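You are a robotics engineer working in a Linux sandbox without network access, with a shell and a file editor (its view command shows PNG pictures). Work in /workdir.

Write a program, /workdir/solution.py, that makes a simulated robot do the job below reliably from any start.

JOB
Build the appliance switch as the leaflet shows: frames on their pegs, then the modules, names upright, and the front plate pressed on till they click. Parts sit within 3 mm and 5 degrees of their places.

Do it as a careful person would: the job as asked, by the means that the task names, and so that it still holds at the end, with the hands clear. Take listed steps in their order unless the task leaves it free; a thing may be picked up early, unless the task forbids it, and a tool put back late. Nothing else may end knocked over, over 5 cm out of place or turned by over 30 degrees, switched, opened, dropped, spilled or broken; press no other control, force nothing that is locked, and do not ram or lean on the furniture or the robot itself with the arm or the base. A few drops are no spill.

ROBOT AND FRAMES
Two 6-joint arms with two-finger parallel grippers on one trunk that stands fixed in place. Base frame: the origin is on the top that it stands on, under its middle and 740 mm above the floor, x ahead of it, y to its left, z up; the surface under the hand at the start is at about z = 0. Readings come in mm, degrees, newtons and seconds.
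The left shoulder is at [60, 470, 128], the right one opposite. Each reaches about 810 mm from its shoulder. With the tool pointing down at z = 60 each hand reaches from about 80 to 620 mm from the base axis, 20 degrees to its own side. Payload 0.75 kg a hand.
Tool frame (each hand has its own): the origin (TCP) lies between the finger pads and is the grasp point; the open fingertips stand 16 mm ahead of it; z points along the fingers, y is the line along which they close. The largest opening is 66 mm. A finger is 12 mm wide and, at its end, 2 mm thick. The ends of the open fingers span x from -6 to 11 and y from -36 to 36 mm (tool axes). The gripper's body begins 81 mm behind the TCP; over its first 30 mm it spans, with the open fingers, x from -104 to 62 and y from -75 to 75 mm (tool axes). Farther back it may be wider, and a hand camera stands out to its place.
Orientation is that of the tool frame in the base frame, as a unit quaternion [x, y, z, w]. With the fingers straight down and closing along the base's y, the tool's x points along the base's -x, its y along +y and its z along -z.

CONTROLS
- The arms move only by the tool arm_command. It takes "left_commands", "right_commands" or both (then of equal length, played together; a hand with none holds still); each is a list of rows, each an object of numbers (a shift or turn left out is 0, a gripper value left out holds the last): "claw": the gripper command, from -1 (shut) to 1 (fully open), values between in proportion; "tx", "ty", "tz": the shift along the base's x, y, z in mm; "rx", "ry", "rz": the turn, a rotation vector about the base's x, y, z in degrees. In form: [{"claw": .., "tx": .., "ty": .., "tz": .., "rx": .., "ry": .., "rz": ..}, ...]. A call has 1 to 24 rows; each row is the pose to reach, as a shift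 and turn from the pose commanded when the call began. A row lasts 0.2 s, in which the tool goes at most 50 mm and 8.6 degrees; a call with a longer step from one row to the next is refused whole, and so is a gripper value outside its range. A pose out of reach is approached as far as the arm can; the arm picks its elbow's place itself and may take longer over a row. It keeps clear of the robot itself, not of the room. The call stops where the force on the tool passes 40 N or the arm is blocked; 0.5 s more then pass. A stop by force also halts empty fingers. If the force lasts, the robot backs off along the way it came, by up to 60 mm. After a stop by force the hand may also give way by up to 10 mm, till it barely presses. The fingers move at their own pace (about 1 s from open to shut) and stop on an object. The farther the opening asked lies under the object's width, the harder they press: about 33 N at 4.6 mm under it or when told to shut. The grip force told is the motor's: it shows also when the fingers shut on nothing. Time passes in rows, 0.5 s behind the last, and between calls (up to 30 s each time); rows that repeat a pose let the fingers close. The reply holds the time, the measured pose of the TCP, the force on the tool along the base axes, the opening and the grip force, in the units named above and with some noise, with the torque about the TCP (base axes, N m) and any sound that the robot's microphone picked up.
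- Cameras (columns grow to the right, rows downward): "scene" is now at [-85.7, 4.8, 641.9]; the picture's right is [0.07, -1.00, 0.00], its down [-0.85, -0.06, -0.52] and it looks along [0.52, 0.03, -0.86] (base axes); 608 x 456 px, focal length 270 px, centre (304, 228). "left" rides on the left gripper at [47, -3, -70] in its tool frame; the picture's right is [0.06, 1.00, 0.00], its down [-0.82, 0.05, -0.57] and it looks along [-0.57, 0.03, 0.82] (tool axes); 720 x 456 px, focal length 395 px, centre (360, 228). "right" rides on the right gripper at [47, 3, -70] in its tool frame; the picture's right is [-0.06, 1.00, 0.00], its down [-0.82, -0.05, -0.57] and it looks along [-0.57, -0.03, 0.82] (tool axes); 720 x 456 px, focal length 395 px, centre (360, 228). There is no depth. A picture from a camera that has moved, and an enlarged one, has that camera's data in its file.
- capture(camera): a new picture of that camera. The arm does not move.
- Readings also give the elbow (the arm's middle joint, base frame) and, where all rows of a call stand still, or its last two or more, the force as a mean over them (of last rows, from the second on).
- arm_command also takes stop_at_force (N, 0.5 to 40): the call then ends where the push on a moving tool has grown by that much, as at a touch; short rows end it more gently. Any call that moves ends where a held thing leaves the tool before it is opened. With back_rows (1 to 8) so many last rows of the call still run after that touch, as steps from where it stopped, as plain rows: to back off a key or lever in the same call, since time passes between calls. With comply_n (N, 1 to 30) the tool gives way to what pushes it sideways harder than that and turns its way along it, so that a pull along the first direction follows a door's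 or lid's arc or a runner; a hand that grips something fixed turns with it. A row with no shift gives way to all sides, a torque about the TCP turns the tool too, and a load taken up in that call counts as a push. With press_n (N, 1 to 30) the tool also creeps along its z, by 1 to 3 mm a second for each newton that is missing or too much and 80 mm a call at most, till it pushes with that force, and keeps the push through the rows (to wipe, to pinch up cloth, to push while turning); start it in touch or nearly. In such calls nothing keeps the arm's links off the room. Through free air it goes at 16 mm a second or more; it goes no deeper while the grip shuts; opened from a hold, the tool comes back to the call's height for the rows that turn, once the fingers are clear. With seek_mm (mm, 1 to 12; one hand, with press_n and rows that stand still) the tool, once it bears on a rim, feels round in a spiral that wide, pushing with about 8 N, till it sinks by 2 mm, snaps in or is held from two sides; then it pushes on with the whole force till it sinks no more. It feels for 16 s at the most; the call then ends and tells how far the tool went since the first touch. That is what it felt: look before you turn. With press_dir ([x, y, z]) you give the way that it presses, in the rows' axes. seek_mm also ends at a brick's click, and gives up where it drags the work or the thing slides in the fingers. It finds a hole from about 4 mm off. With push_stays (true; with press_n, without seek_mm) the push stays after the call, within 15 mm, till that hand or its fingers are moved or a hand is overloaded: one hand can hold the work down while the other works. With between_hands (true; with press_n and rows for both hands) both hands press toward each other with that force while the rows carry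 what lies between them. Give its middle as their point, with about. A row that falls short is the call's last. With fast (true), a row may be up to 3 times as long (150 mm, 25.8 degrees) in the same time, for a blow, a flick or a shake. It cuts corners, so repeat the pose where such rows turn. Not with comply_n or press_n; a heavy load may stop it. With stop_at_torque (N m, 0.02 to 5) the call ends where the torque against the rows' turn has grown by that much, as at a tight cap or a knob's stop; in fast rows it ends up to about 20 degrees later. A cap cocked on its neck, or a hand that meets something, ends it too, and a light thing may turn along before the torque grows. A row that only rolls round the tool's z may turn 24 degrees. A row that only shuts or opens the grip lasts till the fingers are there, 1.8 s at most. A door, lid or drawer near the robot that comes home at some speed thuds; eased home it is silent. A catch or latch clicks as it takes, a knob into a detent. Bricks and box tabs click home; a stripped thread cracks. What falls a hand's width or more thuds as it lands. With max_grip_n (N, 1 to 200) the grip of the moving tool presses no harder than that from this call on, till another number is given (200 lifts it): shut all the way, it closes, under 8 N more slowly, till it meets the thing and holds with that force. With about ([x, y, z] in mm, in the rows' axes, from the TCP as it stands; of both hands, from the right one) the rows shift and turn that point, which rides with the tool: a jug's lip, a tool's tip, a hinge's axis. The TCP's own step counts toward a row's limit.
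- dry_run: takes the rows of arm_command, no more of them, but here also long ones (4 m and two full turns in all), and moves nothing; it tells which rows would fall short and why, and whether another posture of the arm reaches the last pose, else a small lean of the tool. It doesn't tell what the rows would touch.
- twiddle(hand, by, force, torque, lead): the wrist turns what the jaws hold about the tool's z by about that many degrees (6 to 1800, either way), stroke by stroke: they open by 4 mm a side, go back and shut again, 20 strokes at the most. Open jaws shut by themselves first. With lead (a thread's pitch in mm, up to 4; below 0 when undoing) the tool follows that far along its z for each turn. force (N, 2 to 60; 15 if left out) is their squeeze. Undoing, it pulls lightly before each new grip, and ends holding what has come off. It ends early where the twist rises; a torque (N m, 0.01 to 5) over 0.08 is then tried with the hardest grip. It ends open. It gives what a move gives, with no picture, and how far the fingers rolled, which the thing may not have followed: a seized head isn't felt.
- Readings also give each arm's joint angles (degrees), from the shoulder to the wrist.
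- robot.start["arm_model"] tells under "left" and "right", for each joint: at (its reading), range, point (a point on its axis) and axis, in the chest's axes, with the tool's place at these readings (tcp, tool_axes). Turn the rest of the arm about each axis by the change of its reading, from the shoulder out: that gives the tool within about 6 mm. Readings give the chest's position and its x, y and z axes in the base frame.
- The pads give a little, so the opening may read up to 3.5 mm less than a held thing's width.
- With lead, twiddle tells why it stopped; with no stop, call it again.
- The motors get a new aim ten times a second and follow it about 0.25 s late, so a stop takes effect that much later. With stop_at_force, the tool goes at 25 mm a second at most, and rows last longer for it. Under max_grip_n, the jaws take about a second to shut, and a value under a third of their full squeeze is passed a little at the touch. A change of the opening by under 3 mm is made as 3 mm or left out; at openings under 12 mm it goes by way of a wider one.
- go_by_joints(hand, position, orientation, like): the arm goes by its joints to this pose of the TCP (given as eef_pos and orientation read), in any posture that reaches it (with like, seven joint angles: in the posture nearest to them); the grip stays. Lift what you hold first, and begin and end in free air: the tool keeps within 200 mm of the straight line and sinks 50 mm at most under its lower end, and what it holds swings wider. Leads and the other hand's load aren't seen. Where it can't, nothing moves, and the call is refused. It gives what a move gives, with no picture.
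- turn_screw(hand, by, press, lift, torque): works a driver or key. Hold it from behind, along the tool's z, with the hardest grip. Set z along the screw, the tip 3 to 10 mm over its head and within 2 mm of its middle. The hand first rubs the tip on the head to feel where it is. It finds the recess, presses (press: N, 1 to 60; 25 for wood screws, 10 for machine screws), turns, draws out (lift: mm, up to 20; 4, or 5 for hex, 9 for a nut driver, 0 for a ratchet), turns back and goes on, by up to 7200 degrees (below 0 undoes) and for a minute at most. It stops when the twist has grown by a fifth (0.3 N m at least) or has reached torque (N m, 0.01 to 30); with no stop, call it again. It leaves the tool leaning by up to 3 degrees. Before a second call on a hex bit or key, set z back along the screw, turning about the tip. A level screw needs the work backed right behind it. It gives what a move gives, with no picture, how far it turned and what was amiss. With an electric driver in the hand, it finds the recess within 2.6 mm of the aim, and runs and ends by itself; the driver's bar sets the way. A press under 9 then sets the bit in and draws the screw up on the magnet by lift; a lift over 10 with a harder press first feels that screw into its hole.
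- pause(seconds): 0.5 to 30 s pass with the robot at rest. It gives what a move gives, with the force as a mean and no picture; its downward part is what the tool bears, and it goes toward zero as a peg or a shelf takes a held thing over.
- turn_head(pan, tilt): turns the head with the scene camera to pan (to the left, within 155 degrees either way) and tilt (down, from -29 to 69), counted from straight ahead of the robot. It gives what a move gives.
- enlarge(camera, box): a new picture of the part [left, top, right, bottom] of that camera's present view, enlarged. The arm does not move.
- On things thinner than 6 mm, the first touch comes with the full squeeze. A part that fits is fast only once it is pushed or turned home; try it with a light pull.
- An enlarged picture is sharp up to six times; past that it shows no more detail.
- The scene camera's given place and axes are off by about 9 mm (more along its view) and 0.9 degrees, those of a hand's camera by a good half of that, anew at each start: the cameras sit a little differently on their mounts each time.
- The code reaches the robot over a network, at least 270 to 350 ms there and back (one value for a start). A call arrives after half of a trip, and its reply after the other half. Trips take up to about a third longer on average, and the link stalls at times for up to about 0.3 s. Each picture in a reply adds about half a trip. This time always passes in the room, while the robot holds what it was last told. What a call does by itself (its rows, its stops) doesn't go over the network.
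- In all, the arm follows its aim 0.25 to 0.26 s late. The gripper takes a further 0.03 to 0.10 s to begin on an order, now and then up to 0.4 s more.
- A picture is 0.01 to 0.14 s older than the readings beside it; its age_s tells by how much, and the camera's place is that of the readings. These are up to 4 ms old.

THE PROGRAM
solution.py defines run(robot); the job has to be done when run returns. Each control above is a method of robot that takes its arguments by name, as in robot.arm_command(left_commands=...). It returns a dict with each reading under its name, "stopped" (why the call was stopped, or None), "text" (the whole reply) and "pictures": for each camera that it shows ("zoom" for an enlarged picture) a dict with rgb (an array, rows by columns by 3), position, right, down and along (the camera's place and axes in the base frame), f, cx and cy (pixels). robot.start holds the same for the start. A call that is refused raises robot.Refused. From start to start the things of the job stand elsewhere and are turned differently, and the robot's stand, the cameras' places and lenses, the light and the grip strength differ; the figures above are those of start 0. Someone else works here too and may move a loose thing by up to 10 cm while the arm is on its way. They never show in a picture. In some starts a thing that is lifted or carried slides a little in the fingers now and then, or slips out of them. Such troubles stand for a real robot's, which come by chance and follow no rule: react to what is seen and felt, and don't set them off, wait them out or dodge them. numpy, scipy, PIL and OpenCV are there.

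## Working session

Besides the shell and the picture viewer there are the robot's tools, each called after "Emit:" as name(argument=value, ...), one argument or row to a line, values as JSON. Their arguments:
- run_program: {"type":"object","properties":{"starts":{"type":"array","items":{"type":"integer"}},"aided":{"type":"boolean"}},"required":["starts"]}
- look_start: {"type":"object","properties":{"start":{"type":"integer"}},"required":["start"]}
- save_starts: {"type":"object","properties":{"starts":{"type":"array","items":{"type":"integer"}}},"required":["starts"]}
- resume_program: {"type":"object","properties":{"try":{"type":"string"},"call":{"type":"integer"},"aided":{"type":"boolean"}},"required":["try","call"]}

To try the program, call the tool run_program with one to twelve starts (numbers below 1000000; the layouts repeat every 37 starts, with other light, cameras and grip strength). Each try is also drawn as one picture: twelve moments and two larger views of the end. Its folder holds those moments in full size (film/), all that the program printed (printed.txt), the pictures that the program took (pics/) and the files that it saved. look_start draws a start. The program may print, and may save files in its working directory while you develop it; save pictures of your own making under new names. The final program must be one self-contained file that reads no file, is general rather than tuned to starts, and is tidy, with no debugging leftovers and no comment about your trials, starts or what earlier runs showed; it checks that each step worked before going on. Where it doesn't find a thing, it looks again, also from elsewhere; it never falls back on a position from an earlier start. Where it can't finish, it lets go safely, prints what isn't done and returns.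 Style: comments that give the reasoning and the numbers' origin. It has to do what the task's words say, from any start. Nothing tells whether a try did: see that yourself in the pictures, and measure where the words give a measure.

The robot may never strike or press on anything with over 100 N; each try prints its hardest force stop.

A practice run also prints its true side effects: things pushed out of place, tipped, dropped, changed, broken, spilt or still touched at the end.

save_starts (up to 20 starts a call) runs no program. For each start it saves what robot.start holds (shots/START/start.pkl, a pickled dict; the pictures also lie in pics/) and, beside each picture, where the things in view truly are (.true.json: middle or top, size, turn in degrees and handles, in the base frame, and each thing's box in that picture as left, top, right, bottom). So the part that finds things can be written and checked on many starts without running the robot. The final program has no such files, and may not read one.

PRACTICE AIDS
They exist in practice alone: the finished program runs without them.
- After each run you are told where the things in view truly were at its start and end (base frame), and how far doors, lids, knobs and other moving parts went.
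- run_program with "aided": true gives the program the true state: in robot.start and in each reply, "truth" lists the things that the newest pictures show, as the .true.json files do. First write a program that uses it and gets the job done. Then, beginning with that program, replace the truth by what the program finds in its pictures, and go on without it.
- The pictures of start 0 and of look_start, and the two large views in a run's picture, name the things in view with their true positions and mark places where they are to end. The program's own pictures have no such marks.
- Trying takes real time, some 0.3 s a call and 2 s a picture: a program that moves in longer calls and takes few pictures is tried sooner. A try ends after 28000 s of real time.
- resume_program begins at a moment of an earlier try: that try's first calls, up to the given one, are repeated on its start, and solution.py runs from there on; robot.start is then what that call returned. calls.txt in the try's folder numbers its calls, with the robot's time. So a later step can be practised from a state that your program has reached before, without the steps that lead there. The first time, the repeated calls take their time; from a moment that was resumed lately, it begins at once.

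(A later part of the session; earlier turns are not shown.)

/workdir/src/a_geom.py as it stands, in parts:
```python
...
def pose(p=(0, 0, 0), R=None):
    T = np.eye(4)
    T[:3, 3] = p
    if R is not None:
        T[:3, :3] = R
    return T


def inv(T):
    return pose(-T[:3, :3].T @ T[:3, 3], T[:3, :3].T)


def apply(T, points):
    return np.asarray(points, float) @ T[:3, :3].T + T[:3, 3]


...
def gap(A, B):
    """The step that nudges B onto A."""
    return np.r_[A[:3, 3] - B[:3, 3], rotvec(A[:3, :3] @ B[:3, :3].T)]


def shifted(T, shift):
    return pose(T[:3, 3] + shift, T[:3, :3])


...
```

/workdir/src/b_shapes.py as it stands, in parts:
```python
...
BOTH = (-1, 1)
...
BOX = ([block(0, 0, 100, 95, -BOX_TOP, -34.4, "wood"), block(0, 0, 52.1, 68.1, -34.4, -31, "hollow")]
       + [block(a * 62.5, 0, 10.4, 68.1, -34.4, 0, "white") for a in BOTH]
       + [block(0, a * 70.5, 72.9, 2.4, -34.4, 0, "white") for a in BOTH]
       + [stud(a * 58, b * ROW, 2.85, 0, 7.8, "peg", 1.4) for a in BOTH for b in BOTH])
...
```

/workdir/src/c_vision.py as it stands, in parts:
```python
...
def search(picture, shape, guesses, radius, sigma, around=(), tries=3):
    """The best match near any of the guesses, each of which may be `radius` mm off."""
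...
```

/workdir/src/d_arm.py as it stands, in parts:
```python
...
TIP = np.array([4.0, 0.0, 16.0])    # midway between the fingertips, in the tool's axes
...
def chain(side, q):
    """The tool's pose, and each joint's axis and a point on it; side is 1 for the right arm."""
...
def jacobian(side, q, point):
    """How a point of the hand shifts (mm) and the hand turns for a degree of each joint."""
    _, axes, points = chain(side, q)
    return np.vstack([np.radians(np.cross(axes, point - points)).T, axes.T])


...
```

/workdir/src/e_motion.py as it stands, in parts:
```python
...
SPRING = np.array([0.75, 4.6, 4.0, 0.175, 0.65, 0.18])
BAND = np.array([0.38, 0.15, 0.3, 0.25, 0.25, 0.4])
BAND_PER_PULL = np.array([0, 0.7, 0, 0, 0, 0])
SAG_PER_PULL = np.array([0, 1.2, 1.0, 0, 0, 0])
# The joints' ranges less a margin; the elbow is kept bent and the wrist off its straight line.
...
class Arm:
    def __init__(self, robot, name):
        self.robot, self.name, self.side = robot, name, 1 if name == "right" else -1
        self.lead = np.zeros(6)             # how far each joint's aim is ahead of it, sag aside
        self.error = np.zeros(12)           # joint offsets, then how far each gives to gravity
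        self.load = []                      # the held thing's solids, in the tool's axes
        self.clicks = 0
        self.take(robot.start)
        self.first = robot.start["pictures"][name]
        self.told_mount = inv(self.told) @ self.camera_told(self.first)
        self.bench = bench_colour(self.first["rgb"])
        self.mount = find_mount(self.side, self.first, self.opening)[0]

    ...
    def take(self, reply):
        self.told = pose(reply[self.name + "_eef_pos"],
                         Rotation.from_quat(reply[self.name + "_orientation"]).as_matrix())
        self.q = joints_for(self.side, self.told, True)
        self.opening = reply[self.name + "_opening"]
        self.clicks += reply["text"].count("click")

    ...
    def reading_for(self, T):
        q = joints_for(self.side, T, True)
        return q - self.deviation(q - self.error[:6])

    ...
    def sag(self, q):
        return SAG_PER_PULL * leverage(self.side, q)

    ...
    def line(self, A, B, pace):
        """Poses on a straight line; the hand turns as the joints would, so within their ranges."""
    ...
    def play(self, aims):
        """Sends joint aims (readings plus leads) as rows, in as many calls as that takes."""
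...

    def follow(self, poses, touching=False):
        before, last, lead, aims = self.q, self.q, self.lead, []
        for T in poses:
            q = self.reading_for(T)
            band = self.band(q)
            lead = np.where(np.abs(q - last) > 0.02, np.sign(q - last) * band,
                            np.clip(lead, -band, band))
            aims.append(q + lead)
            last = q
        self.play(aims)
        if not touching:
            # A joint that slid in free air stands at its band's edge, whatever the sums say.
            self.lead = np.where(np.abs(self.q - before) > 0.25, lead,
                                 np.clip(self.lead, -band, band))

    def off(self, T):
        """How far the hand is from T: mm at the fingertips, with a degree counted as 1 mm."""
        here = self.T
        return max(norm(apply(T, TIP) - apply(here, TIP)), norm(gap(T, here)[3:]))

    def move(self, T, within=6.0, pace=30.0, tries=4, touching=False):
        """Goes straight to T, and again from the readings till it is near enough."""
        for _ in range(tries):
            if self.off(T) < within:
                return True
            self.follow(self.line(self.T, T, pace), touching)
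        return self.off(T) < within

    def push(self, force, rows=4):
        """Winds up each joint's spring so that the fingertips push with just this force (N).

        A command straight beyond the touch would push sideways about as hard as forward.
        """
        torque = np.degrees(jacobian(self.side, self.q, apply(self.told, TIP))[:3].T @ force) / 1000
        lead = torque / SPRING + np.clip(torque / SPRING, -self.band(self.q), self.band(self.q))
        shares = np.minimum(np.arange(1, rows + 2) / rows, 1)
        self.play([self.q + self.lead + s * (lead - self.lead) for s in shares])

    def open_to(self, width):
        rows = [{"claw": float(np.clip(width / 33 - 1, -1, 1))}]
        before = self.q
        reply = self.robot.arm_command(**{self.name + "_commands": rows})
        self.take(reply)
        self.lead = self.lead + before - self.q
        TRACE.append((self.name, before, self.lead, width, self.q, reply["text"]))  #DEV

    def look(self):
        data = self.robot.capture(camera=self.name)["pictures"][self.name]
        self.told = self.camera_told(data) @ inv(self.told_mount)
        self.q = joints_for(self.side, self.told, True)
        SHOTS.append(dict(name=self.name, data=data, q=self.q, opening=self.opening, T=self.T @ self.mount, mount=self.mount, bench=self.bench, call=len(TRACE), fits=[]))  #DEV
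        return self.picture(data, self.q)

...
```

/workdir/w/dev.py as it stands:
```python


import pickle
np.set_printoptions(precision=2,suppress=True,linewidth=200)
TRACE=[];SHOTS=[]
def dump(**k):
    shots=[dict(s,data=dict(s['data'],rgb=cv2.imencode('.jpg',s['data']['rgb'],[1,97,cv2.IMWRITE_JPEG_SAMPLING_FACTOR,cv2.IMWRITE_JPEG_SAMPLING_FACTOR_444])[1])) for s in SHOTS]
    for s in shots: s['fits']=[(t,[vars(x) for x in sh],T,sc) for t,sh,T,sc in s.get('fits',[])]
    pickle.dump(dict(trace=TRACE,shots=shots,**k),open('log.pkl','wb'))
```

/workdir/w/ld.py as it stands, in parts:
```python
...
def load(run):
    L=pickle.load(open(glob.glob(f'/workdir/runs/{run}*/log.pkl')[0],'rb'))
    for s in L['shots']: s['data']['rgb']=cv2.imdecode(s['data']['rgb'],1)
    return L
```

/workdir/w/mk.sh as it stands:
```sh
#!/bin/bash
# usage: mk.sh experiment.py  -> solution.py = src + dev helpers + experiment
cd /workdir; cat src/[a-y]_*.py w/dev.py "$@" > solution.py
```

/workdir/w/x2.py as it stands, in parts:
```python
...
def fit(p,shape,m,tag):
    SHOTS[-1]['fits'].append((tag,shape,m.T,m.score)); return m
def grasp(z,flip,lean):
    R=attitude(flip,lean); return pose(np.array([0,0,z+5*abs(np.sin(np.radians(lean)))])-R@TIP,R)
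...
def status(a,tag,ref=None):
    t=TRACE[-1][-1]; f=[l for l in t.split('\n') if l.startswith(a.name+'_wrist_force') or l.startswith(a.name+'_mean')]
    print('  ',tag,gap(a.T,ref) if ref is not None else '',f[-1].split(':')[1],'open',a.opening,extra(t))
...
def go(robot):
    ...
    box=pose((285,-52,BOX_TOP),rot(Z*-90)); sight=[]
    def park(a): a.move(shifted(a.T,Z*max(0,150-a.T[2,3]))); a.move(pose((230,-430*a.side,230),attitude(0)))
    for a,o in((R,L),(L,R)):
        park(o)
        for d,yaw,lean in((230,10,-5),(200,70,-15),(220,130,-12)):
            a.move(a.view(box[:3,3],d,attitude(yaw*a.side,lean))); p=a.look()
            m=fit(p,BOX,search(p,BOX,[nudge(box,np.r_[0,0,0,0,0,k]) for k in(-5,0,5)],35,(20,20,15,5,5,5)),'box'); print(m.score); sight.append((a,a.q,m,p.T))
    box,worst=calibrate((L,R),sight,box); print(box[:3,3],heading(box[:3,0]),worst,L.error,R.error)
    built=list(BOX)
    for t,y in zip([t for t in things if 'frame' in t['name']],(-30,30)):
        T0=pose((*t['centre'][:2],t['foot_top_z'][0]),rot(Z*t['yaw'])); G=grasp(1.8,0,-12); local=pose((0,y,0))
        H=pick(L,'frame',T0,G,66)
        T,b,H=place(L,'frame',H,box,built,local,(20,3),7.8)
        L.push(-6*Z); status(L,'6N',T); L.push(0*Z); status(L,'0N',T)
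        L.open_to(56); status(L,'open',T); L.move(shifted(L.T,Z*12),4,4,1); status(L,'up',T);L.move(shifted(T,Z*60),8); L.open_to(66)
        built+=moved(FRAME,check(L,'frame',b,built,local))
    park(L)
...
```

```bash
cd /workdir; python3 - <<'EOF'
s=open('/workdir/src/e_motion.py').read()
s=s.replace('''BAND = np.array([0.38, 0.15, 0.3, 0.25, 0.25, 0.4])
BAND_PER_PULL = np.array([0, 0.7, 0, 0, 0, 0])
SAG_PER_PULL = np.array([0, 1.2, 1.0, 0, 0, 0])''','''BAND = np.array([0.21, 0.2, 0.38, 0.08, 0.06, 0.22])
BAND_PER_PULL = np.array([0, 0.48, 0, 0, 0, 0])
SAG_PER_PULL = np.array([0, 1.3, 1.2, 0, 0, 0])
SCATTER = 0.13      # degrees by which any move misses its aim, anew each time''')
s=s.replace('''        self.error = np.zeros(12) ''','''        self.doubt = np.full(6, 0.1)        # the variance of that
        self.error = np.zeros(12) ''')
s=s.replace('''                self.lead = np.zeros(6)
                raise''','''                self.lead, self.doubt = self.sag(self.q), np.full(6, 0.3)
                raise''')
a=s.index('    def follow('); b=s.index('    def off(')
s=s[:a]+'''    def follow(self, poses, touching=False):
        before, rest, lead, aims = self.q, self.q, np.zeros(6), []
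        for T in poses:
            q = self.reading_for(T)
            band, moving = self.band(q), np.abs(q - rest) > 0.04
            lead, rest = np.where(moving, np.sign(q - rest) * band, lead), np.where(moving, q, rest)
            aims.append(rest + lead)
        self.play(aims + aims[-1:] * 2)     # two rows more let the arm settle before it is read
        if not touching:
            # A joint that slid in free air stands at its band's edge. That corrects the estimate,
            # fully after a long move and only in part after a short one, which scatters as much.
            travel = np.abs(self.q - before)
            slid = (travel > 0.2) & (lead != 0)
            self.doubt += (0.02 * travel.max()) ** 2 + 0.03 ** 2
            gain = self.doubt / (self.doubt + SCATTER ** 2)
            self.lead += gain * (np.where(slid, lead, np.clip(self.lead, -band, band)) - self.lead)
            self.doubt *= 1 - gain * slid

'''+s[b:]
s=s.replace("np.arange(1, rows + 2) / rows","np.arange(1, rows + 3) / rows")
open('/workdir/src/e_motion.py','w').write(s)
s=open('/workdir/w/x2.py').read()
a=s.index("    built=list(BOX)")
open('/workdir/w/x4.py','w').write(s[:a]+'''    park(L); P=[]
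    for flip,lean in((180,0),(180,-15),(180,-30),(0,15),(0,30)):
        R.open_to(40); T=box@pose((62,0,0))@grasp(-5*abs(np.sin(np.radians(lean))),flip,lean)
        R.move(shifted(T,Z*90)); R.move(shifted(T,Z*30),2); p=R.look(); m=fit(p,BOX,search(p,BOX,[box],6,(2,2,2,.5,.5,.5)),'box'); print(flip,lean,m.score,gap(m.T,box)); T=m.T@inv(box)@T
        R.open_to(0); n=len(TRACE); R.move(shifted(T,Z*12),.8,4,8); status(R,'aligned %d'%(len(TRACE)-n),T); h=12
        for i in range(8):
            R.follow(R.line(R.T,shifted(T,Z*(h-4)),2),True); h2=gap(R.T,T)[2]
            if h2>h-1: break
            h=h2
        status(R,'touch',T)
        for F in(6,12,18,24,0):
            R.push(-F*Z); status(R,'%dN'%F,T); P.append((flip,lean,F,R.q,R.lead.copy(),TRACE[-1][-1]))
        if lean in(0,30):
            r=robot.arm_command(right_commands=[{}]*6,press_n=20,press_dir=[0,0,-1]); R.take(r); TRACE.append(('right',0,0,0,R.q,r['text'])); status(R,'press_n',T); R.doubt[:]=.3
        R.move(shifted(T,Z*40),6,8)
    pickle.dump(P,open('push.pkl','wb'))
''')
EOF
w/mk.sh w/x4.py
```

```text
(no output)
```

Emit:
run_program(
  starts=[0],
  aided=true,
)

```text
start 0: the program ran to its end; ended at 231 s after 109 calls; force stops 0; side effects: none; picture: runs/010_start0/film.png
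truly, at the start (base frame, mm): grid frame middle [153.0, 73.0, 4.0], turned -92.0 degrees; grid frame middle [376.0, 179.0, 12.0], turned -93.0 degrees; red switch module middle [445.0, -231.0, 20.0], turned -48.0 degrees; fuse module middle [153.0, -220.0, 18.0], turned -103.0 degrees; black switch module middle [352.0, -193.0, 20.0], turned -92.0 degrees; fuse module middle [311.0, -260.0, 18.0], turned -48.0 degrees; blue switch module middle [454.0, -378.0, 20.0], turned -98.0 degrees; fuse module middle [297.0, -326.0, 18.0], turned -82.0 degrees; green switch module middle [453.0, -288.0, 20.0], turned -80.0 degrees; fuse module middle [261.0, -399.0, 18.0], turned -78.0 degrees; brass front plate middle [281.0, 399.0, 8.0], turned 30.0 degrees; grid switch leaflet middle [587.0, 53.0, 133.0], turned -79.0 degrees
truly, at the end (base frame, mm): grid frame middle [153.0, 73.0, 4.0], turned -92.0 degrees; grid frame middle [376.0, 179.0, 12.0], turned -93.0 degrees; red switch module middle [445.0, -231.0, 20.0], turned -48.0 degrees; fuse module middle [153.0, -220.0, 18.0], turned -103.0 degrees; black switch module middle [352.0, -193.0, 20.0], turned -92.0 degrees; fuse module middle [311.0, -260.0, 18.0], turned -48.0 degrees; blue switch module middle [454.0, -378.0, 20.0], turned -98.0 degrees; fuse module middle [297.0, -326.0, 18.0], turned -82.0 degrees; green switch module middle [453.0, -288.0, 20.0], turned -80.0 degrees; fuse module middle [261.0, -399.0, 18.0], turned -78.0 degrees; brass front plate middle [281.0, 399.0, 8.0], turned 30.0 degrees; grid switch leaflet middle [587.0, 53.0, 133.0], turned -79.0 degrees; valve actuator middle [265.0, 825.0, 26.0], turned -90.0 degrees
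 0.02 -0.25 -0.07]
   aligned 4 [-0.48 -0.09 11.67 -0.03  0.1  -0.08]  [-0.78, -0.95, -2.18] open 0.0 []
   touch [ 0.8  -0.3   2.18  0.25 -0.18 -0.  ]  [-1.09, -2.0, 9.31] open 0.0 []
   6N [ 0.66 -0.24  2.22  0.14 -0.45  0.21]  [1.09, 2.69, 9.03] open 0.0 []
   12N [ 0.49 -0.22  2.23 -0.03 -1.02  0.87]  [3.54, 5.41, 14.34] open 0.0 []
   18N [ 0.19 -0.07  2.23 -0.3  -1.5   1.54]  [2.57, 5.49, 17.65] open 0.0 []
   24N [ 0.   -0.03  2.13 -0.55 -1.99  2.21]  [4.54, 9.03, 23.25] open 0.0 []
   0N [-0.03  0.06  2.11 -0.63 -2.08  2.37]  [1.37, 2.16, 0.3] open 0.0 []
180 -30 0.7658225064037435 [ 0.61  0.14  0.06  0.15 -0.31 -0.12]
   aligned 3 [-0.61 -0.02 11.71 -0.13  0.1   0.12]  [-1.79, -1.46, -2.4] open 0.0 []
   touch [ 0.32 -0.6   3.4   0.25 -0.28 -0.19]  [-0.64, -4.63, 13.37] open 0.0 []
   6N [ 0.13 -0.47  3.47  0.01 -0.72  0.54]  [0.81, 4.03, 7.02] open 0.0 []
   12N [-0.45 -0.23  3.51 -0.91 -2.26  2.41]  [1.48, 6.47, 10.5] open 0.0 []
   18N [-1.33  0.16  3.76 -2.09 -4.29  4.65]  [3.06, 9.94, 16.04] open 0.0 []
   24N [-2.14  0.4   3.61 -3.65 -6.84  7.35]  [5.52, 13.45, 21.98] open 0.0 []
   0N [-2.08  0.43  3.6  -3.74 -6.73  7.3 ]  [1.33, 0.91, 0.42] open 0.0 []
0 15 0.7746329846520702 [-1.96  1.73  0.19 -0.26  0.39  0.1 ]
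   aligned 3 [-0.39 -0.53 12.17 -0.1  -0.08  0.3 ]  [-2.2, -4.39, -1.23] open 0.0 []
   touch [-0.11 -0.26  1.72  0.4  -0.26  0.12]  [-0.19, -2.72, 13.13] open 0.0 []
   6N [-0.25 -0.2   1.77  0.31 -0.54  0.41]  [2.26, 3.01, 11.03] open 0.0 []
   12N [-0.35 -0.15  1.78  0.06 -1.02  1.09]  [2.48, 4.99, 14.86] open 0.0 []
   18N [-0.57 -0.12  1.76 -0.28 -1.6   1.92]  [2.15, 6.44, 19.81] open 0.0 []
   24N [-0.7  -0.01  1.82 -0.62 -2.39  3.05]  [3.37, 8.17, 23.02] open 0.0 []
   0N [-0.71 -0.04  1.8  -0.62 -2.59  3.34]  [0.27, 1.01, 0.62] open 0.0 []
0 30 0.7921567914041202 [-1.72  1.62  0.77 -0.12  0.27  0.25]
   aligned 1 [ 0.27 -0.67 12.09  0.07 -0.1  -0.34]  [0.93, 0.4, 3.51] open 0.0 []
   touch [-0.54  0.38  3.15  0.25  0.03  0.27]  [-1.3, -3.88, 11.63] open 0.0 []
   6N [-0.65  0.48  3.2   0.01 -0.56  0.95]  [-0.53, 1.85, 9.49] open 0.0 []
   12N [-0.93  0.7   3.23 -0.9  -2.05  2.68]  [3.97, 8.5, 13.35] open 0.0 []
   18N [-1.37  0.99  3.36 -2.21 -4.36  5.36]  [2.26, 8.12, 19.94] open 0.0 []
   24N [-1.94  1.38  3.42 -3.88 -7.11  8.8 ]  [4.62, 12.16, 25.01] open 0.0 []
   0N [-2.13  1.48  3.42 -3.86 -7.13  8.88]  [0.09, 0.54, 0.57] open 0.0 []
   press_n [-1.06  2.1   3.32 -2.77 -7.72  8.73]  [-4.63, -9.55, 19.47] open 0.0 []
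```

```bash
cd /workdir; sed -n '8,100p' runs/010_start0/printed.txt | cut -c1-220
```

```text
180 0 0.7965020642399514 [ 0.27  0.01  0.15 -0.1  -0.22 -0.05]
   aligned 3 [-0.28  0.03 11.66  0.11  0.19 -0.06]  [-4.27, -6.47, -0.85] open 0.0 []
   touch [ 1.23  0.67  0.01  0.28 -0.45  0.19]  [1.1, 1.98, 10.29] open 0.0 []
   6N [ 1.23  0.67  0.01  0.28 -0.45  0.19]  [0.24, -1.72, 9.3] open 0.0 []
   12N [ 1.44  0.6   0.18  0.73  0.08 -0.14]  [1.88, -0.26, 17.43] open 0.0 []
   18N [ 1.66  0.42  0.16  1.16  0.62 -0.88]  [3.11, 1.21, 24.44] open 0.0 []
   24N [ 1.79  0.36  0.46  1.68  1.24 -1.7 ]  [4.04, 2.29, 30.53] open 0.0 []
   0N [ 1.74  0.44  0.49  1.92  1.14 -1.72]  [1.43, 1.88, 1.18] open 0.0 []
   press_n [ 1.69  0.15  0.58  2.37  0.63 -1.92]  [-2.43, -3.63, 18.12] open 0.0 []
180 -15 0.7931552085985087 [ 0.52 -0.07 -0.17  0.02 -0.25 -0.07]
   aligned 4 [-0.48 -0.09 11.67 -0.03  0.1  -0.08]  [-0.78, -0.95, -2.18] open 0.0 []
   touch [ 0.8  -0.3   2.18  0.25 -0.18 -0.  ]  [-1.09, -2.0, 9.31] open 0.0 []
   6N [ 0.66 -0.24  2.22  0.14 -0.45  0.21]  [1.09, 2.69, 9.03] open 0.0 []
   12N [ 0.49 -0.22  2.23 -0.03 -1.02  0.87]  [3.54, 5.41, 14.34] open 0.0 []
   18N [ 0.19 -0.07  2.23 -0.3  -1.5   1.54]  [2.57, 5.49, 17.65] open 0.0 []
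   24N [ 0.   -0.03  2.13 -0.55 -1.99  2.21]  [4.54, 9.03, 23.25] open 0.0 []
   0N [-0.03  0.06  2.11 -0.63 -2.08  2.37]  [1.37, 2.16, 0.3] open 0.0 []
180 -30 0.7658225064037435 [ 0.61  0.14  0.06  0.15 -0.31 -0.12]
   aligned 3 [-0.61 -0.02 11.71 -0.13  0.1   0.12]  [-1.79, -1.46, -2.4] open 0.0 []
   touch [ 0.32 -0.6   3.4   0.25 -0.28 -0.19]  [-0.64, -4.63, 13.37] open 0.0 []
   6N [ 0.13 -0.47  3.47  0.01 -0.72  0.54]  [0.81, 4.03, 7.02] open 0.0 []
   12N [-0.45 -0.23  3.51 -0.91 -2.26  2.41]  [1.48, 6.47, 10.5] open 0.0 []
   18N [-1.33  0.16  3.76 -2.09 -4.29  4.65]  [3.06, 9.94, 16.04] open 0.0 []
   24N [-2.14  0.4   3.61 -3.65 -6.84  7.35]  [5.52, 13.45, 21.98] open 0.0 []
   0N [-2.08  0.43  3.6  -3.74 -6.73  7.3 ]  [1.33, 0.91, 0.42] open 0.0 []
0 15 0.7746329846520702 [-1.96  1.73  0.19 -0.26  0.39  0.1 ]
   aligned 3 [-0.39 -0.53 12.17 -0.1  -0.08  0.3 ]  [-2.2, -4.39, -1.23] open 0.0 []
   touch [-0.11 -0.26  1.72  0.4  -0.26  0.12]  [-0.19, -2.72, 13.13] open 0.0 []
   6N [-0.25 -0.2   1.77  0.31 -0.54  0.41]  [2.26, 3.01, 11.03] open 0.0 []
   12N [-0.35 -0.15  1.78  0.06 -1.02  1.09]  [2.48, 4.99, 14.86] open 0.0 []
   18N [-0.57 -0.12  1.76 -0.28 -1.6   1.92]  [2.15, 6.44, 19.81] open 0.0 []
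   24N [-0.7  -0.01  1.82 -0.62 -2.39  3.05]  [3.37, 8.17, 23.02] open 0.0 []
   0N [-0.71 -0.04  1.8  -0.62 -2.59  3.34]  [0.27, 1.01, 0.62] open 0.0 []
0 30 0.7921567914041202 [-1.72  1.62  0.77 -0.12  0.27  0.25]
   aligned 1 [ 0.27 -0.67 12.09  0.07 -0.1  -0.34]  [0.93, 0.4, 3.51] open 0.0 []
   touch [-0.54  0.38  3.15  0.25  0.03  0.27]  [-1.3, -3.88, 11.63] open 0.0 []
   6N [-0.65  0.48  3.2   0.01 -0.56  0.95]  [-0.53, 1.85, 9.49] open 0.0 []
   12N [-0.93  0.7   3.23 -0.9  -2.05  2.68]  [3.97, 8.5, 13.35] open 0.0 []
   18N [-1.37  0.99  3.36 -2.21 -4.36  5.36]  [2.26, 8.12, 19.94] open 0.0 []
   24N [-1.94  1.38  3.42 -3.88 -7.11  8.8 ]  [4.62, 12.16, 25.01] open 0.0 []
   0N [-2.13  1.48  3.42 -3.86 -7.13  8.88]  [0.09, 0.54, 0.57] open 0.0 []
   press_n [-1.06  2.1   3.32 -2.77 -7.72  8.73]  [-4.63, -9.55, 19.47] open 0.0 []
```

```bash
cd /workdir; cat > w/t9.py <<'EOF'
exec(open('/workdir/w/ld.py').read())
P=pickle.load(open('runs/010_start0/push.pkl','rb')); off=np.array([-1.79,-0.46,0.28,4.5,-0.88,-2.4])
S=[]
for flip,lean,F,q,lead,t in P:
    if F<12: continue
    qt=q+off; T=chain(1,qt)[0]; tip=apply(T,TIP+X*7*np.sign(-lean)*-1*-1*0)
    cs=[apply(T,TIP+X*s*7) for s in BOTH]; tip=min(cs,key=lambda c:c[2]) if lean else tip
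    A=np.degrees(jacobian(1,qt,tip)[:3].T)/1000; f=json.loads([l for l in t.split('\n') if l.startswith('right_mean')][0].split(':')[1])
    S.append((lean,F,A,lead,f,q))
def res(x,show=False):
    K=np.array([x[0],x[1],4.0,x[2],x[3],.18]); out=[]
    w=1/np.array([.15,2,1.5,.08,.08,.1])
    for lean,F,A,lead,f,q in S:
        Ff=np.linalg.lstsq(A*w[:,None],K*lead*w,rcond=None)[0]; r=(A@Ff-K*lead); out.append(r*w)
        if show: print(lean,F,'F',Ff,'read',f,'lead',lead,'res',r)
    return np.r_[np.ravel(out),(x[0]-.75)*20,(x[1]-4.6)*3]
r=least_squares(res,[.75,4.6,.175,.65]); print(r.x,r.cost); res(r.x,True); print(np.sum(res([.75,4.6,.175,.65])**2)/2)
EOF
python3 w/t9.py
```

```text
[0.76 4.46 0.51 0.41] 24.95583582054501
0 12 F [ -0.64   0.61 -17.92] read [1.88, -0.26, 17.43] lead [ 0.35  1.73  1.14  0.5  -0.08  0.4 ] res [ 0.1  -0.15  0.24 -0.06 -0.   -0.07]
0 18 F [ -1.03   0.94 -22.95] read [3.11, 1.21, 24.44] lead [ 0.36  2.27  1.51  0.85 -0.09  0.01] res [ 0.31 -0.42  0.11 -0.19 -0.    0.  ]
0 24 F [ -1.17   1.23 -27.62] read [4.04, 2.29, 30.53] lead [ 0.39  2.85  1.91  0.91 -0.14  0.02] res [ 0.4  -1.06 -0.3  -0.25 -0.   -0.  ]
-15 12 F [  0.64   0.5  -15.7 ] read [3.54, 5.41, 14.34] lead [-0.24  1.72  1.17 -0.58  0.95  0.19] res [ 0.08 -1.22 -0.29 -0.06 -0.   -0.04]
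-15 18 F [  1.4    1.29 -24.18] read [2.57, 5.49, 17.65] lead [-0.25  2.2   1.73 -0.96  1.14  0.16] res [ 0.02  0.09 -0.41 -0.01  0.   -0.04]
-15 24 F [  1.81   1.7  -31.82] read [4.54, 9.03, 23.25] lead [-0.23  2.75  2.15 -1.27  1.55  0.23] res [-0.05  0.78 -0.01  0.03  0.   -0.05]
-30 12 F [  1.15   0.04 -14.37] read [1.48, 6.47, 10.5] lead [-0.59  1.65  1.59 -1.39  0.87  0.01] res [ 0.06 -1.5  -2.13 -0.06 -0.   -0.01]
-30 18 F [  2.07   0.47 -22.75] read [3.06, 9.94, 16.04] lead [-0.85  2.28  2.04 -2.06  1.53 -0.24] res [ 0.05 -0.92 -1.62 -0.05 -0.    0.04]
-30 24 F [  2.64   0.69 -27.49] read [5.52, 13.45, 21.98] lead [-1.08  2.8   2.53 -2.14  2.25 -0.49] res [ 0.08 -1.31 -2.23 -0.08 -0.01  0.09]
15 12 F [  1.22   1.11 -18.38] read [2.48, 4.99, 14.86] lead [-0.22  1.65  1.29 -0.99  0.85  0.15] res [ 0.    0.13 -0.24 -0.    0.   -0.03]
15 18 F [  1.86   1.63 -26.42] read [2.15, 6.44, 19.81] lead [-0.29  2.19  1.75 -1.42  1.2   0.12] res [-0.04  0.99  0.02  0.03  0.   -0.03]
15 24 F [  2.3    1.93 -33.85] read [3.37, 8.17, 23.02] lead [-0.33  2.78  2.15 -1.76  1.71  0.32] res [-0.09  1.43  0.48  0.07  0.   -0.06]
30 12 F [  1.26   0.11 -16.32] read [3.97, 8.5, 13.35] lead [-0.58  1.64  1.6  -1.79  0.86 -0.17] res [ 0.03 -0.67 -1.65 -0.04 -0.    0.03]
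30 18 F [  2.15   0.47 -23.64] read [2.26, 8.12, 19.94] lead [-0.88  2.23  2.14 -2.4   1.41 -0.07] res [ 0.03 -0.36 -1.79 -0.04 -0.    0.01]
30 24 F [  3.65   1.99 -32.49] read [4.62, 12.16, 25.01] lead [-1.07  2.72  2.74 -2.86  1.88 -0.03] res [ 0.02  0.96 -2.15 -0.02  0.01  0.01]
143.2565133289136
```

```bash
cd /workdir && ls . src w runs && wc -l src/*.py && cat src/a_geom.py src/b_shapes.py
```

```text
.:
pics
runs
shots
solution.py
src
start0
w

runs:
004_start0
005_start1
006_start1
007_start0
008_start0
009_start0
009_start2
009_start3
010_start0

src:
a_geom.py
b_shapes.py
c_vision.py
d_arm.py
e_motion.py

w:
E.pkl
a.png
b.png
dev.py
explib.py
fing.py
fk0.py
kin.py
ld.py
leaf.py
m0.png
m1.png
m2.png
m3.png
mk.sh
obs7.pkl
shape1.py
shape2.py
shape2b.py
shape3.py
show.py
sid.py
t1.py
t2.py
t3.py
t4.py
t5.py
t6.py
t7.py
t8.py
t9.py
vis0.py
x1.py
x2.py
x3.py
x4.py
   70 src/a_geom.py
  161 src/b_shapes.py
  245 src/c_vision.py
  101 src/d_arm.py
  199 src/e_motion.py
  776 total
import copy

import cv2
import numpy as np
from scipy.optimize import least_squares
from scipy.spatial.transform import Rotation

# ---------------------------------------------------------------------------------------------
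# Poses. A pose is a 4 x 4 matrix; lengths are in mm and angles in degrees.
# ---------------------------------------------------------------------------------------------

X, Y, Z = np.eye(3)


def unit(v):
    return v / (np.linalg.norm(v, axis=-1, keepdims=True) + 1e-12)


def rot(vector):
    return cv2.Rodrigues(np.radians(np.asarray(vector, float)))[0]


def rotvec(R):
    return Rotation.from_matrix(R).as_rotvec(degrees=True)


def pose(p=(0, 0, 0), R=None):
    T = np.eye(4)
    T[:3, 3] = p
    if R is not None:
        T[:3, :3] = R
    return T


def inv(T):
    return pose(-T[:3, :3].T @ T[:3, 3], T[:3, :3].T)


def apply(T, points):
    return np.asarray(points, float) @ T[:3, :3].T + T[:3, 3]


def nudge(T, step):
    """T shifted by step[:3] and turned about its origin by step[3:], both in the outer axes."""
    return pose(T[:3, 3] + step[:3], rot(step[3:]) @ T[:3, :3])


def gap(A, B):
    """The step that nudges B onto A."""
    return np.r_[A[:3, 3] - B[:3, 3], rotvec(A[:3, :3] @ B[:3, :3].T)]


def shifted(T, shift):
    return pose(T[:3, 3] + shift, T[:3, :3])


def heading(v):
    return np.degrees(np.arctan2(v[1], v[0]))


def wrap(angle, period=360.0):
    return (angle + period / 2) % period - period / 2


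def angle(a, b):
    return np.degrees(np.arccos(np.clip(unit(a) @ unit(b), -1, 1)))


def norm(v):
    return float(np.linalg.norm(v))


# ---------------------------------------------------------------------------------------------
# Shapes. Each thing is a list of convex solids, with sizes measured from close pictures. A thing's
# x runs along a row of windows (to the robot's right once built), y away from the robot, z up.
# ---------------------------------------------------------------------------------------------

def opponent(rgb):
    """Brightness and two colour differences; colour counts double, as shading leaves it alone."""
    mix = np.array([[.58, .58, .58], [1.41, -1.41, 0], [.82, .82, -1.63]], np.float32)
    return np.asarray(rgb, np.float32) @ mix.T


# RGB of faces that look up and of those that look sideways, once a picture is scaled so that the
# bench has the colour BENCH. Upright metal faces mirror the bench and are dark.
BENCH = np.array([100.0, 128.0, 108.0])
PAINT = {
    "bench": ((84, 108, 91), (84, 108, 91)),        # in the shade beside a thing
    "white": ((200, 200, 200), (160, 162, 162)),
    "hollow": ((165, 165, 165), (140, 140, 142)),
    "black": ((52, 52, 58), (36, 38, 40)),
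    "red": ((165, 45, 45), (135, 35, 35)),
    "green": ((62, 138, 66), (48, 112, 52)),
    "blue": ((48, 84, 168), (36, 66, 135)),
    "brown": ((150, 112, 76), (115, 85, 58)),
    "orange": ((205, 120, 40), (165, 95, 32)),
    "steel": ((138, 141, 147), (50, 62, 60)),
    "brass": ((155, 122, 48), (66, 64, 24)),
    "peg": ((140, 112, 45), (125, 100, 42)),
    "wood": ((142, 110, 64), (105, 82, 48)),
    "finger": ((38, 38, 38), (38, 38, 38)),
}
PAINTS = list(PAINT)
TONES = opponent(list(PAINT.values()))


class Solid:
    """A convex solid through a stack of rings that each have the same number of corners."""

    def __init__(self, rings, paint, smooth=False):
        rings = np.array(rings, float)
        k, n = rings.shape[:2]
        self.corners = v = rings.reshape(-1, 3)
        self.paint, self.smooth = PAINTS.index(paint), smooth
        self.centre = v.mean(0)
        self.radius = np.linalg.norm(v - self.centre, axis=1).max()
        faces = [list(range(n)), list(range((k - 1) * n, k * n))]
        faces += [[r * n + i, r * n + (i + 1) % n, (r + 1) * n + (i + 1) % n, (r + 1) * n + i]
                  for r in range(k - 1) for i in range(n)]
        normals = np.array([unit(np.cross(v[f[2]] - v[f[0]], v[f[-1]] - v[f[1]])) for f in faces])
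        middles = np.array([v[f].mean(0) for f in faces])
        self.normals = normals * np.sign(((middles - self.centre) * normals).sum(1))[:, None]
        self.offsets = (self.normals * middles).sum(1)
        beside = {}
        for j, face in enumerate(faces):
            for ends in zip(face, face[1:] + face[:1]):
                beside.setdefault(tuple(sorted(ends)), []).append(j)
        self.edges, self.edge_faces = np.array(list(beside)), np.array(list(beside.values()))


def block(x, y, hx, hy, z0, z1, paint, top=0.0, foot=0.0):
    """A cuboid round (x, y) with half sizes hx, hy, chamfered at its top and foot."""
    levels = [(z0, foot), (z0 + foot, 0)] if foot else [(z0, 0)]
    levels += [(z1 - top, 0), (z1, top)] if top else [(z1, 0)]
    signs = ((-1, -1), (1, -1), (1, 1), (-1, 1))
    return Solid([[(x + a * (hx - c), y + b * (hy - c), z) for a, b in signs] for z, c in levels],
                 paint)


def stud(x, y, r, z0, z1, paint, top=0.0):
    levels = [(z0, 0), (z1 - top, 0), (z1, top)] if top else [(z0, 0), (z1, 0)]
    turn = np.arange(12) * np.pi / 6
    return Solid([[(x + (r - c) * np.cos(a), y + (r - c) * np.sin(a), z) for a in turn]
                  for z, c in levels], paint, smooth=True)


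BOTH = (-1, 1)
ROW, PITCH = 30.0, 25.0     # the rows lie at y = +-ROW, a row's windows PITCH apart
BOX_TOP = 44.5              # the box's rim above the bench; the box's origin is in this plane
FRAME_TOP, PLATE_TOP = 8.0, 15.0
BODY, FLANGE, HEAD = 22.0, 3.0, 13.0    # a module below and above its flange's underside

BOX = ([block(0, 0, 100, 95, -BOX_TOP, -34.4, "wood"), block(0, 0, 52.1, 68.1, -34.4, -31, "hollow")]
       + [block(a * 62.5, 0, 10.4, 68.1, -34.4, 0, "white") for a in BOTH]
       + [block(0, a * 70.5, 72.9, 2.4, -34.4, 0, "white") for a in BOTH]
       + [stud(a * 58, b * ROW, 2.85, 0, 7.8, "peg", 1.4) for a in BOTH for b in BOTH])

FRAME = ([block(0, a * 22.25, 66, 3.75, 0, FRAME_TOP, "steel") for a in BOTH]
         + [block(a * 57.05, 0, 8.95, 18.5, 0, FRAME_TOP, "steel") for a in BOTH]
         + [block(i * PITCH, 0, 1.9, 18.5, 0, FRAME_TOP, "steel") for i in (-1, 0, 1)]
         + [stud(a * 58, 0, 3.65, FRAME_TOP, FRAME_TOP + .02, "black") for a in BOTH])

PLATE = ([block(0, a * 60.3, 73, 12.7, 12, PLATE_TOP, "brass") for a in BOTH]
         + [block(a * 61.67, 0, 11.33, 47.6, 12, PLATE_TOP, "brass") for a in BOTH]
         + [block(0, 0, 50.34, 12.4, 12, PLATE_TOP, "brass")]
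         + [block(a * 72, 0, 1, 73, 0, 12, "brass") for a in BOTH]
         + [block(0, a * 72, 71, 1, 0, 12, "brass") for a in BOTH])

BLANK = [block(0, 0, 10.1, 18, -BODY, 0, "black", foot=2),
         block(0, 0, 12.1, 22.5, 0, FLANGE, "white"),
         block(0, 0, 12.1, 17, FLANGE, HEAD, "white", top=1.5)]

# The leaflet's far row from left to right; a name is upright when the orange lamp is at +y.
SWITCHES = ("red", "black", "blue", "green")
SHAPES = {name: BLANK + [block(0, -4, 7.9, 9.4, HEAD, 17, name, top=.6),
                         block(0, 11, 5, 2, HEAD, 13.8, "orange")] for name in SWITCHES}
SHAPES.update(fuse=BLANK + [block(0, 0, 6, 12.5, HEAD, 14.3, "brown"),
                            stud(0, 0, 2.25, 14.3, 14.8, "white")],
              module=BLANK, box=BOX, frame=FRAME, plate=PLATE)

# The leaflet is a 420 x 300 mm card that leans back by 62 degrees from its foot, with a prop behind.
SHAPES["leaflet"] = [Solid([[(x, 0, 0), (x, 6, 0), (x, 145, 262), (x, 141, 265)]
                            for x in (-210, 210)], "white")]


def fingers(opening):
    """The fingers in the tool's axes; fitted to their outline in the hand cameras."""
    def ring(side, z):
        back = (16 - z) / 36
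        near, far = opening / 2 + 3.44 * back, opening / 2 + 2.07 + 14.87 * back
        front, rear = 8.87 + 7.44 * back, -0.93 - 12.84 * back
        return [(rear, side * near, z), (front, side * near, z),
                (front, side * far, z), (rear, side * far, z)]
    return [Solid([ring(side, -48), ring(side, 16)], "finger") for side in BOTH]


def moved(shape, T):
    """A copy of a shape as it lies at pose T."""
    out = []
    for solid in shape:
        twin = copy.copy(solid)
        twin.corners, twin.centre = apply(T, solid.corners), apply(T, solid.centre)
        twin.normals = solid.normals @ T[:3, :3].T
        twin.offsets = solid.offsets + twin.normals @ T[:3, 3]
        out.append(twin)
    return out


def cast(solids, eye, rays):
    """For each ray: how far along it the first solid lies, that solid's paint and its normal."""
    depth, paint = np.full(len(rays), 1e5), np.zeros(len(rays), int)
    normal = np.tile(Z, (len(rays), 1))
    ways = unit(rays)
    for solid in solids:
        to = solid.centre - eye
        near = np.flatnonzero(to @ to - (ways @ to) ** 2 < solid.radius ** 2)
        if not len(near):
            continue
        slope = rays[near] @ solid.normals.T + 1e-9
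        t = (solid.offsets - solid.normals @ eye) / slope
        entries = np.where(slope < 0, t, -np.inf)
        enter, leave = entries.max(1), np.where(slope > 0, t, np.inf).min(1)
        hit = (enter < leave) & (enter > 0) & (enter < depth[near])
        i = near[hit]
        depth[i], paint[i], normal[i] = enter[hit], solid.paint, solid.normals[entries[hit].argmax(1)]
    return depth, paint, normal


def tone(paint, normal):
    up = np.clip((normal[:, 2:] - 0.2) / 0.5, 0, 1)
    return up * TONES[paint, 0] + (1 - up) * TONES[paint, 1]
```

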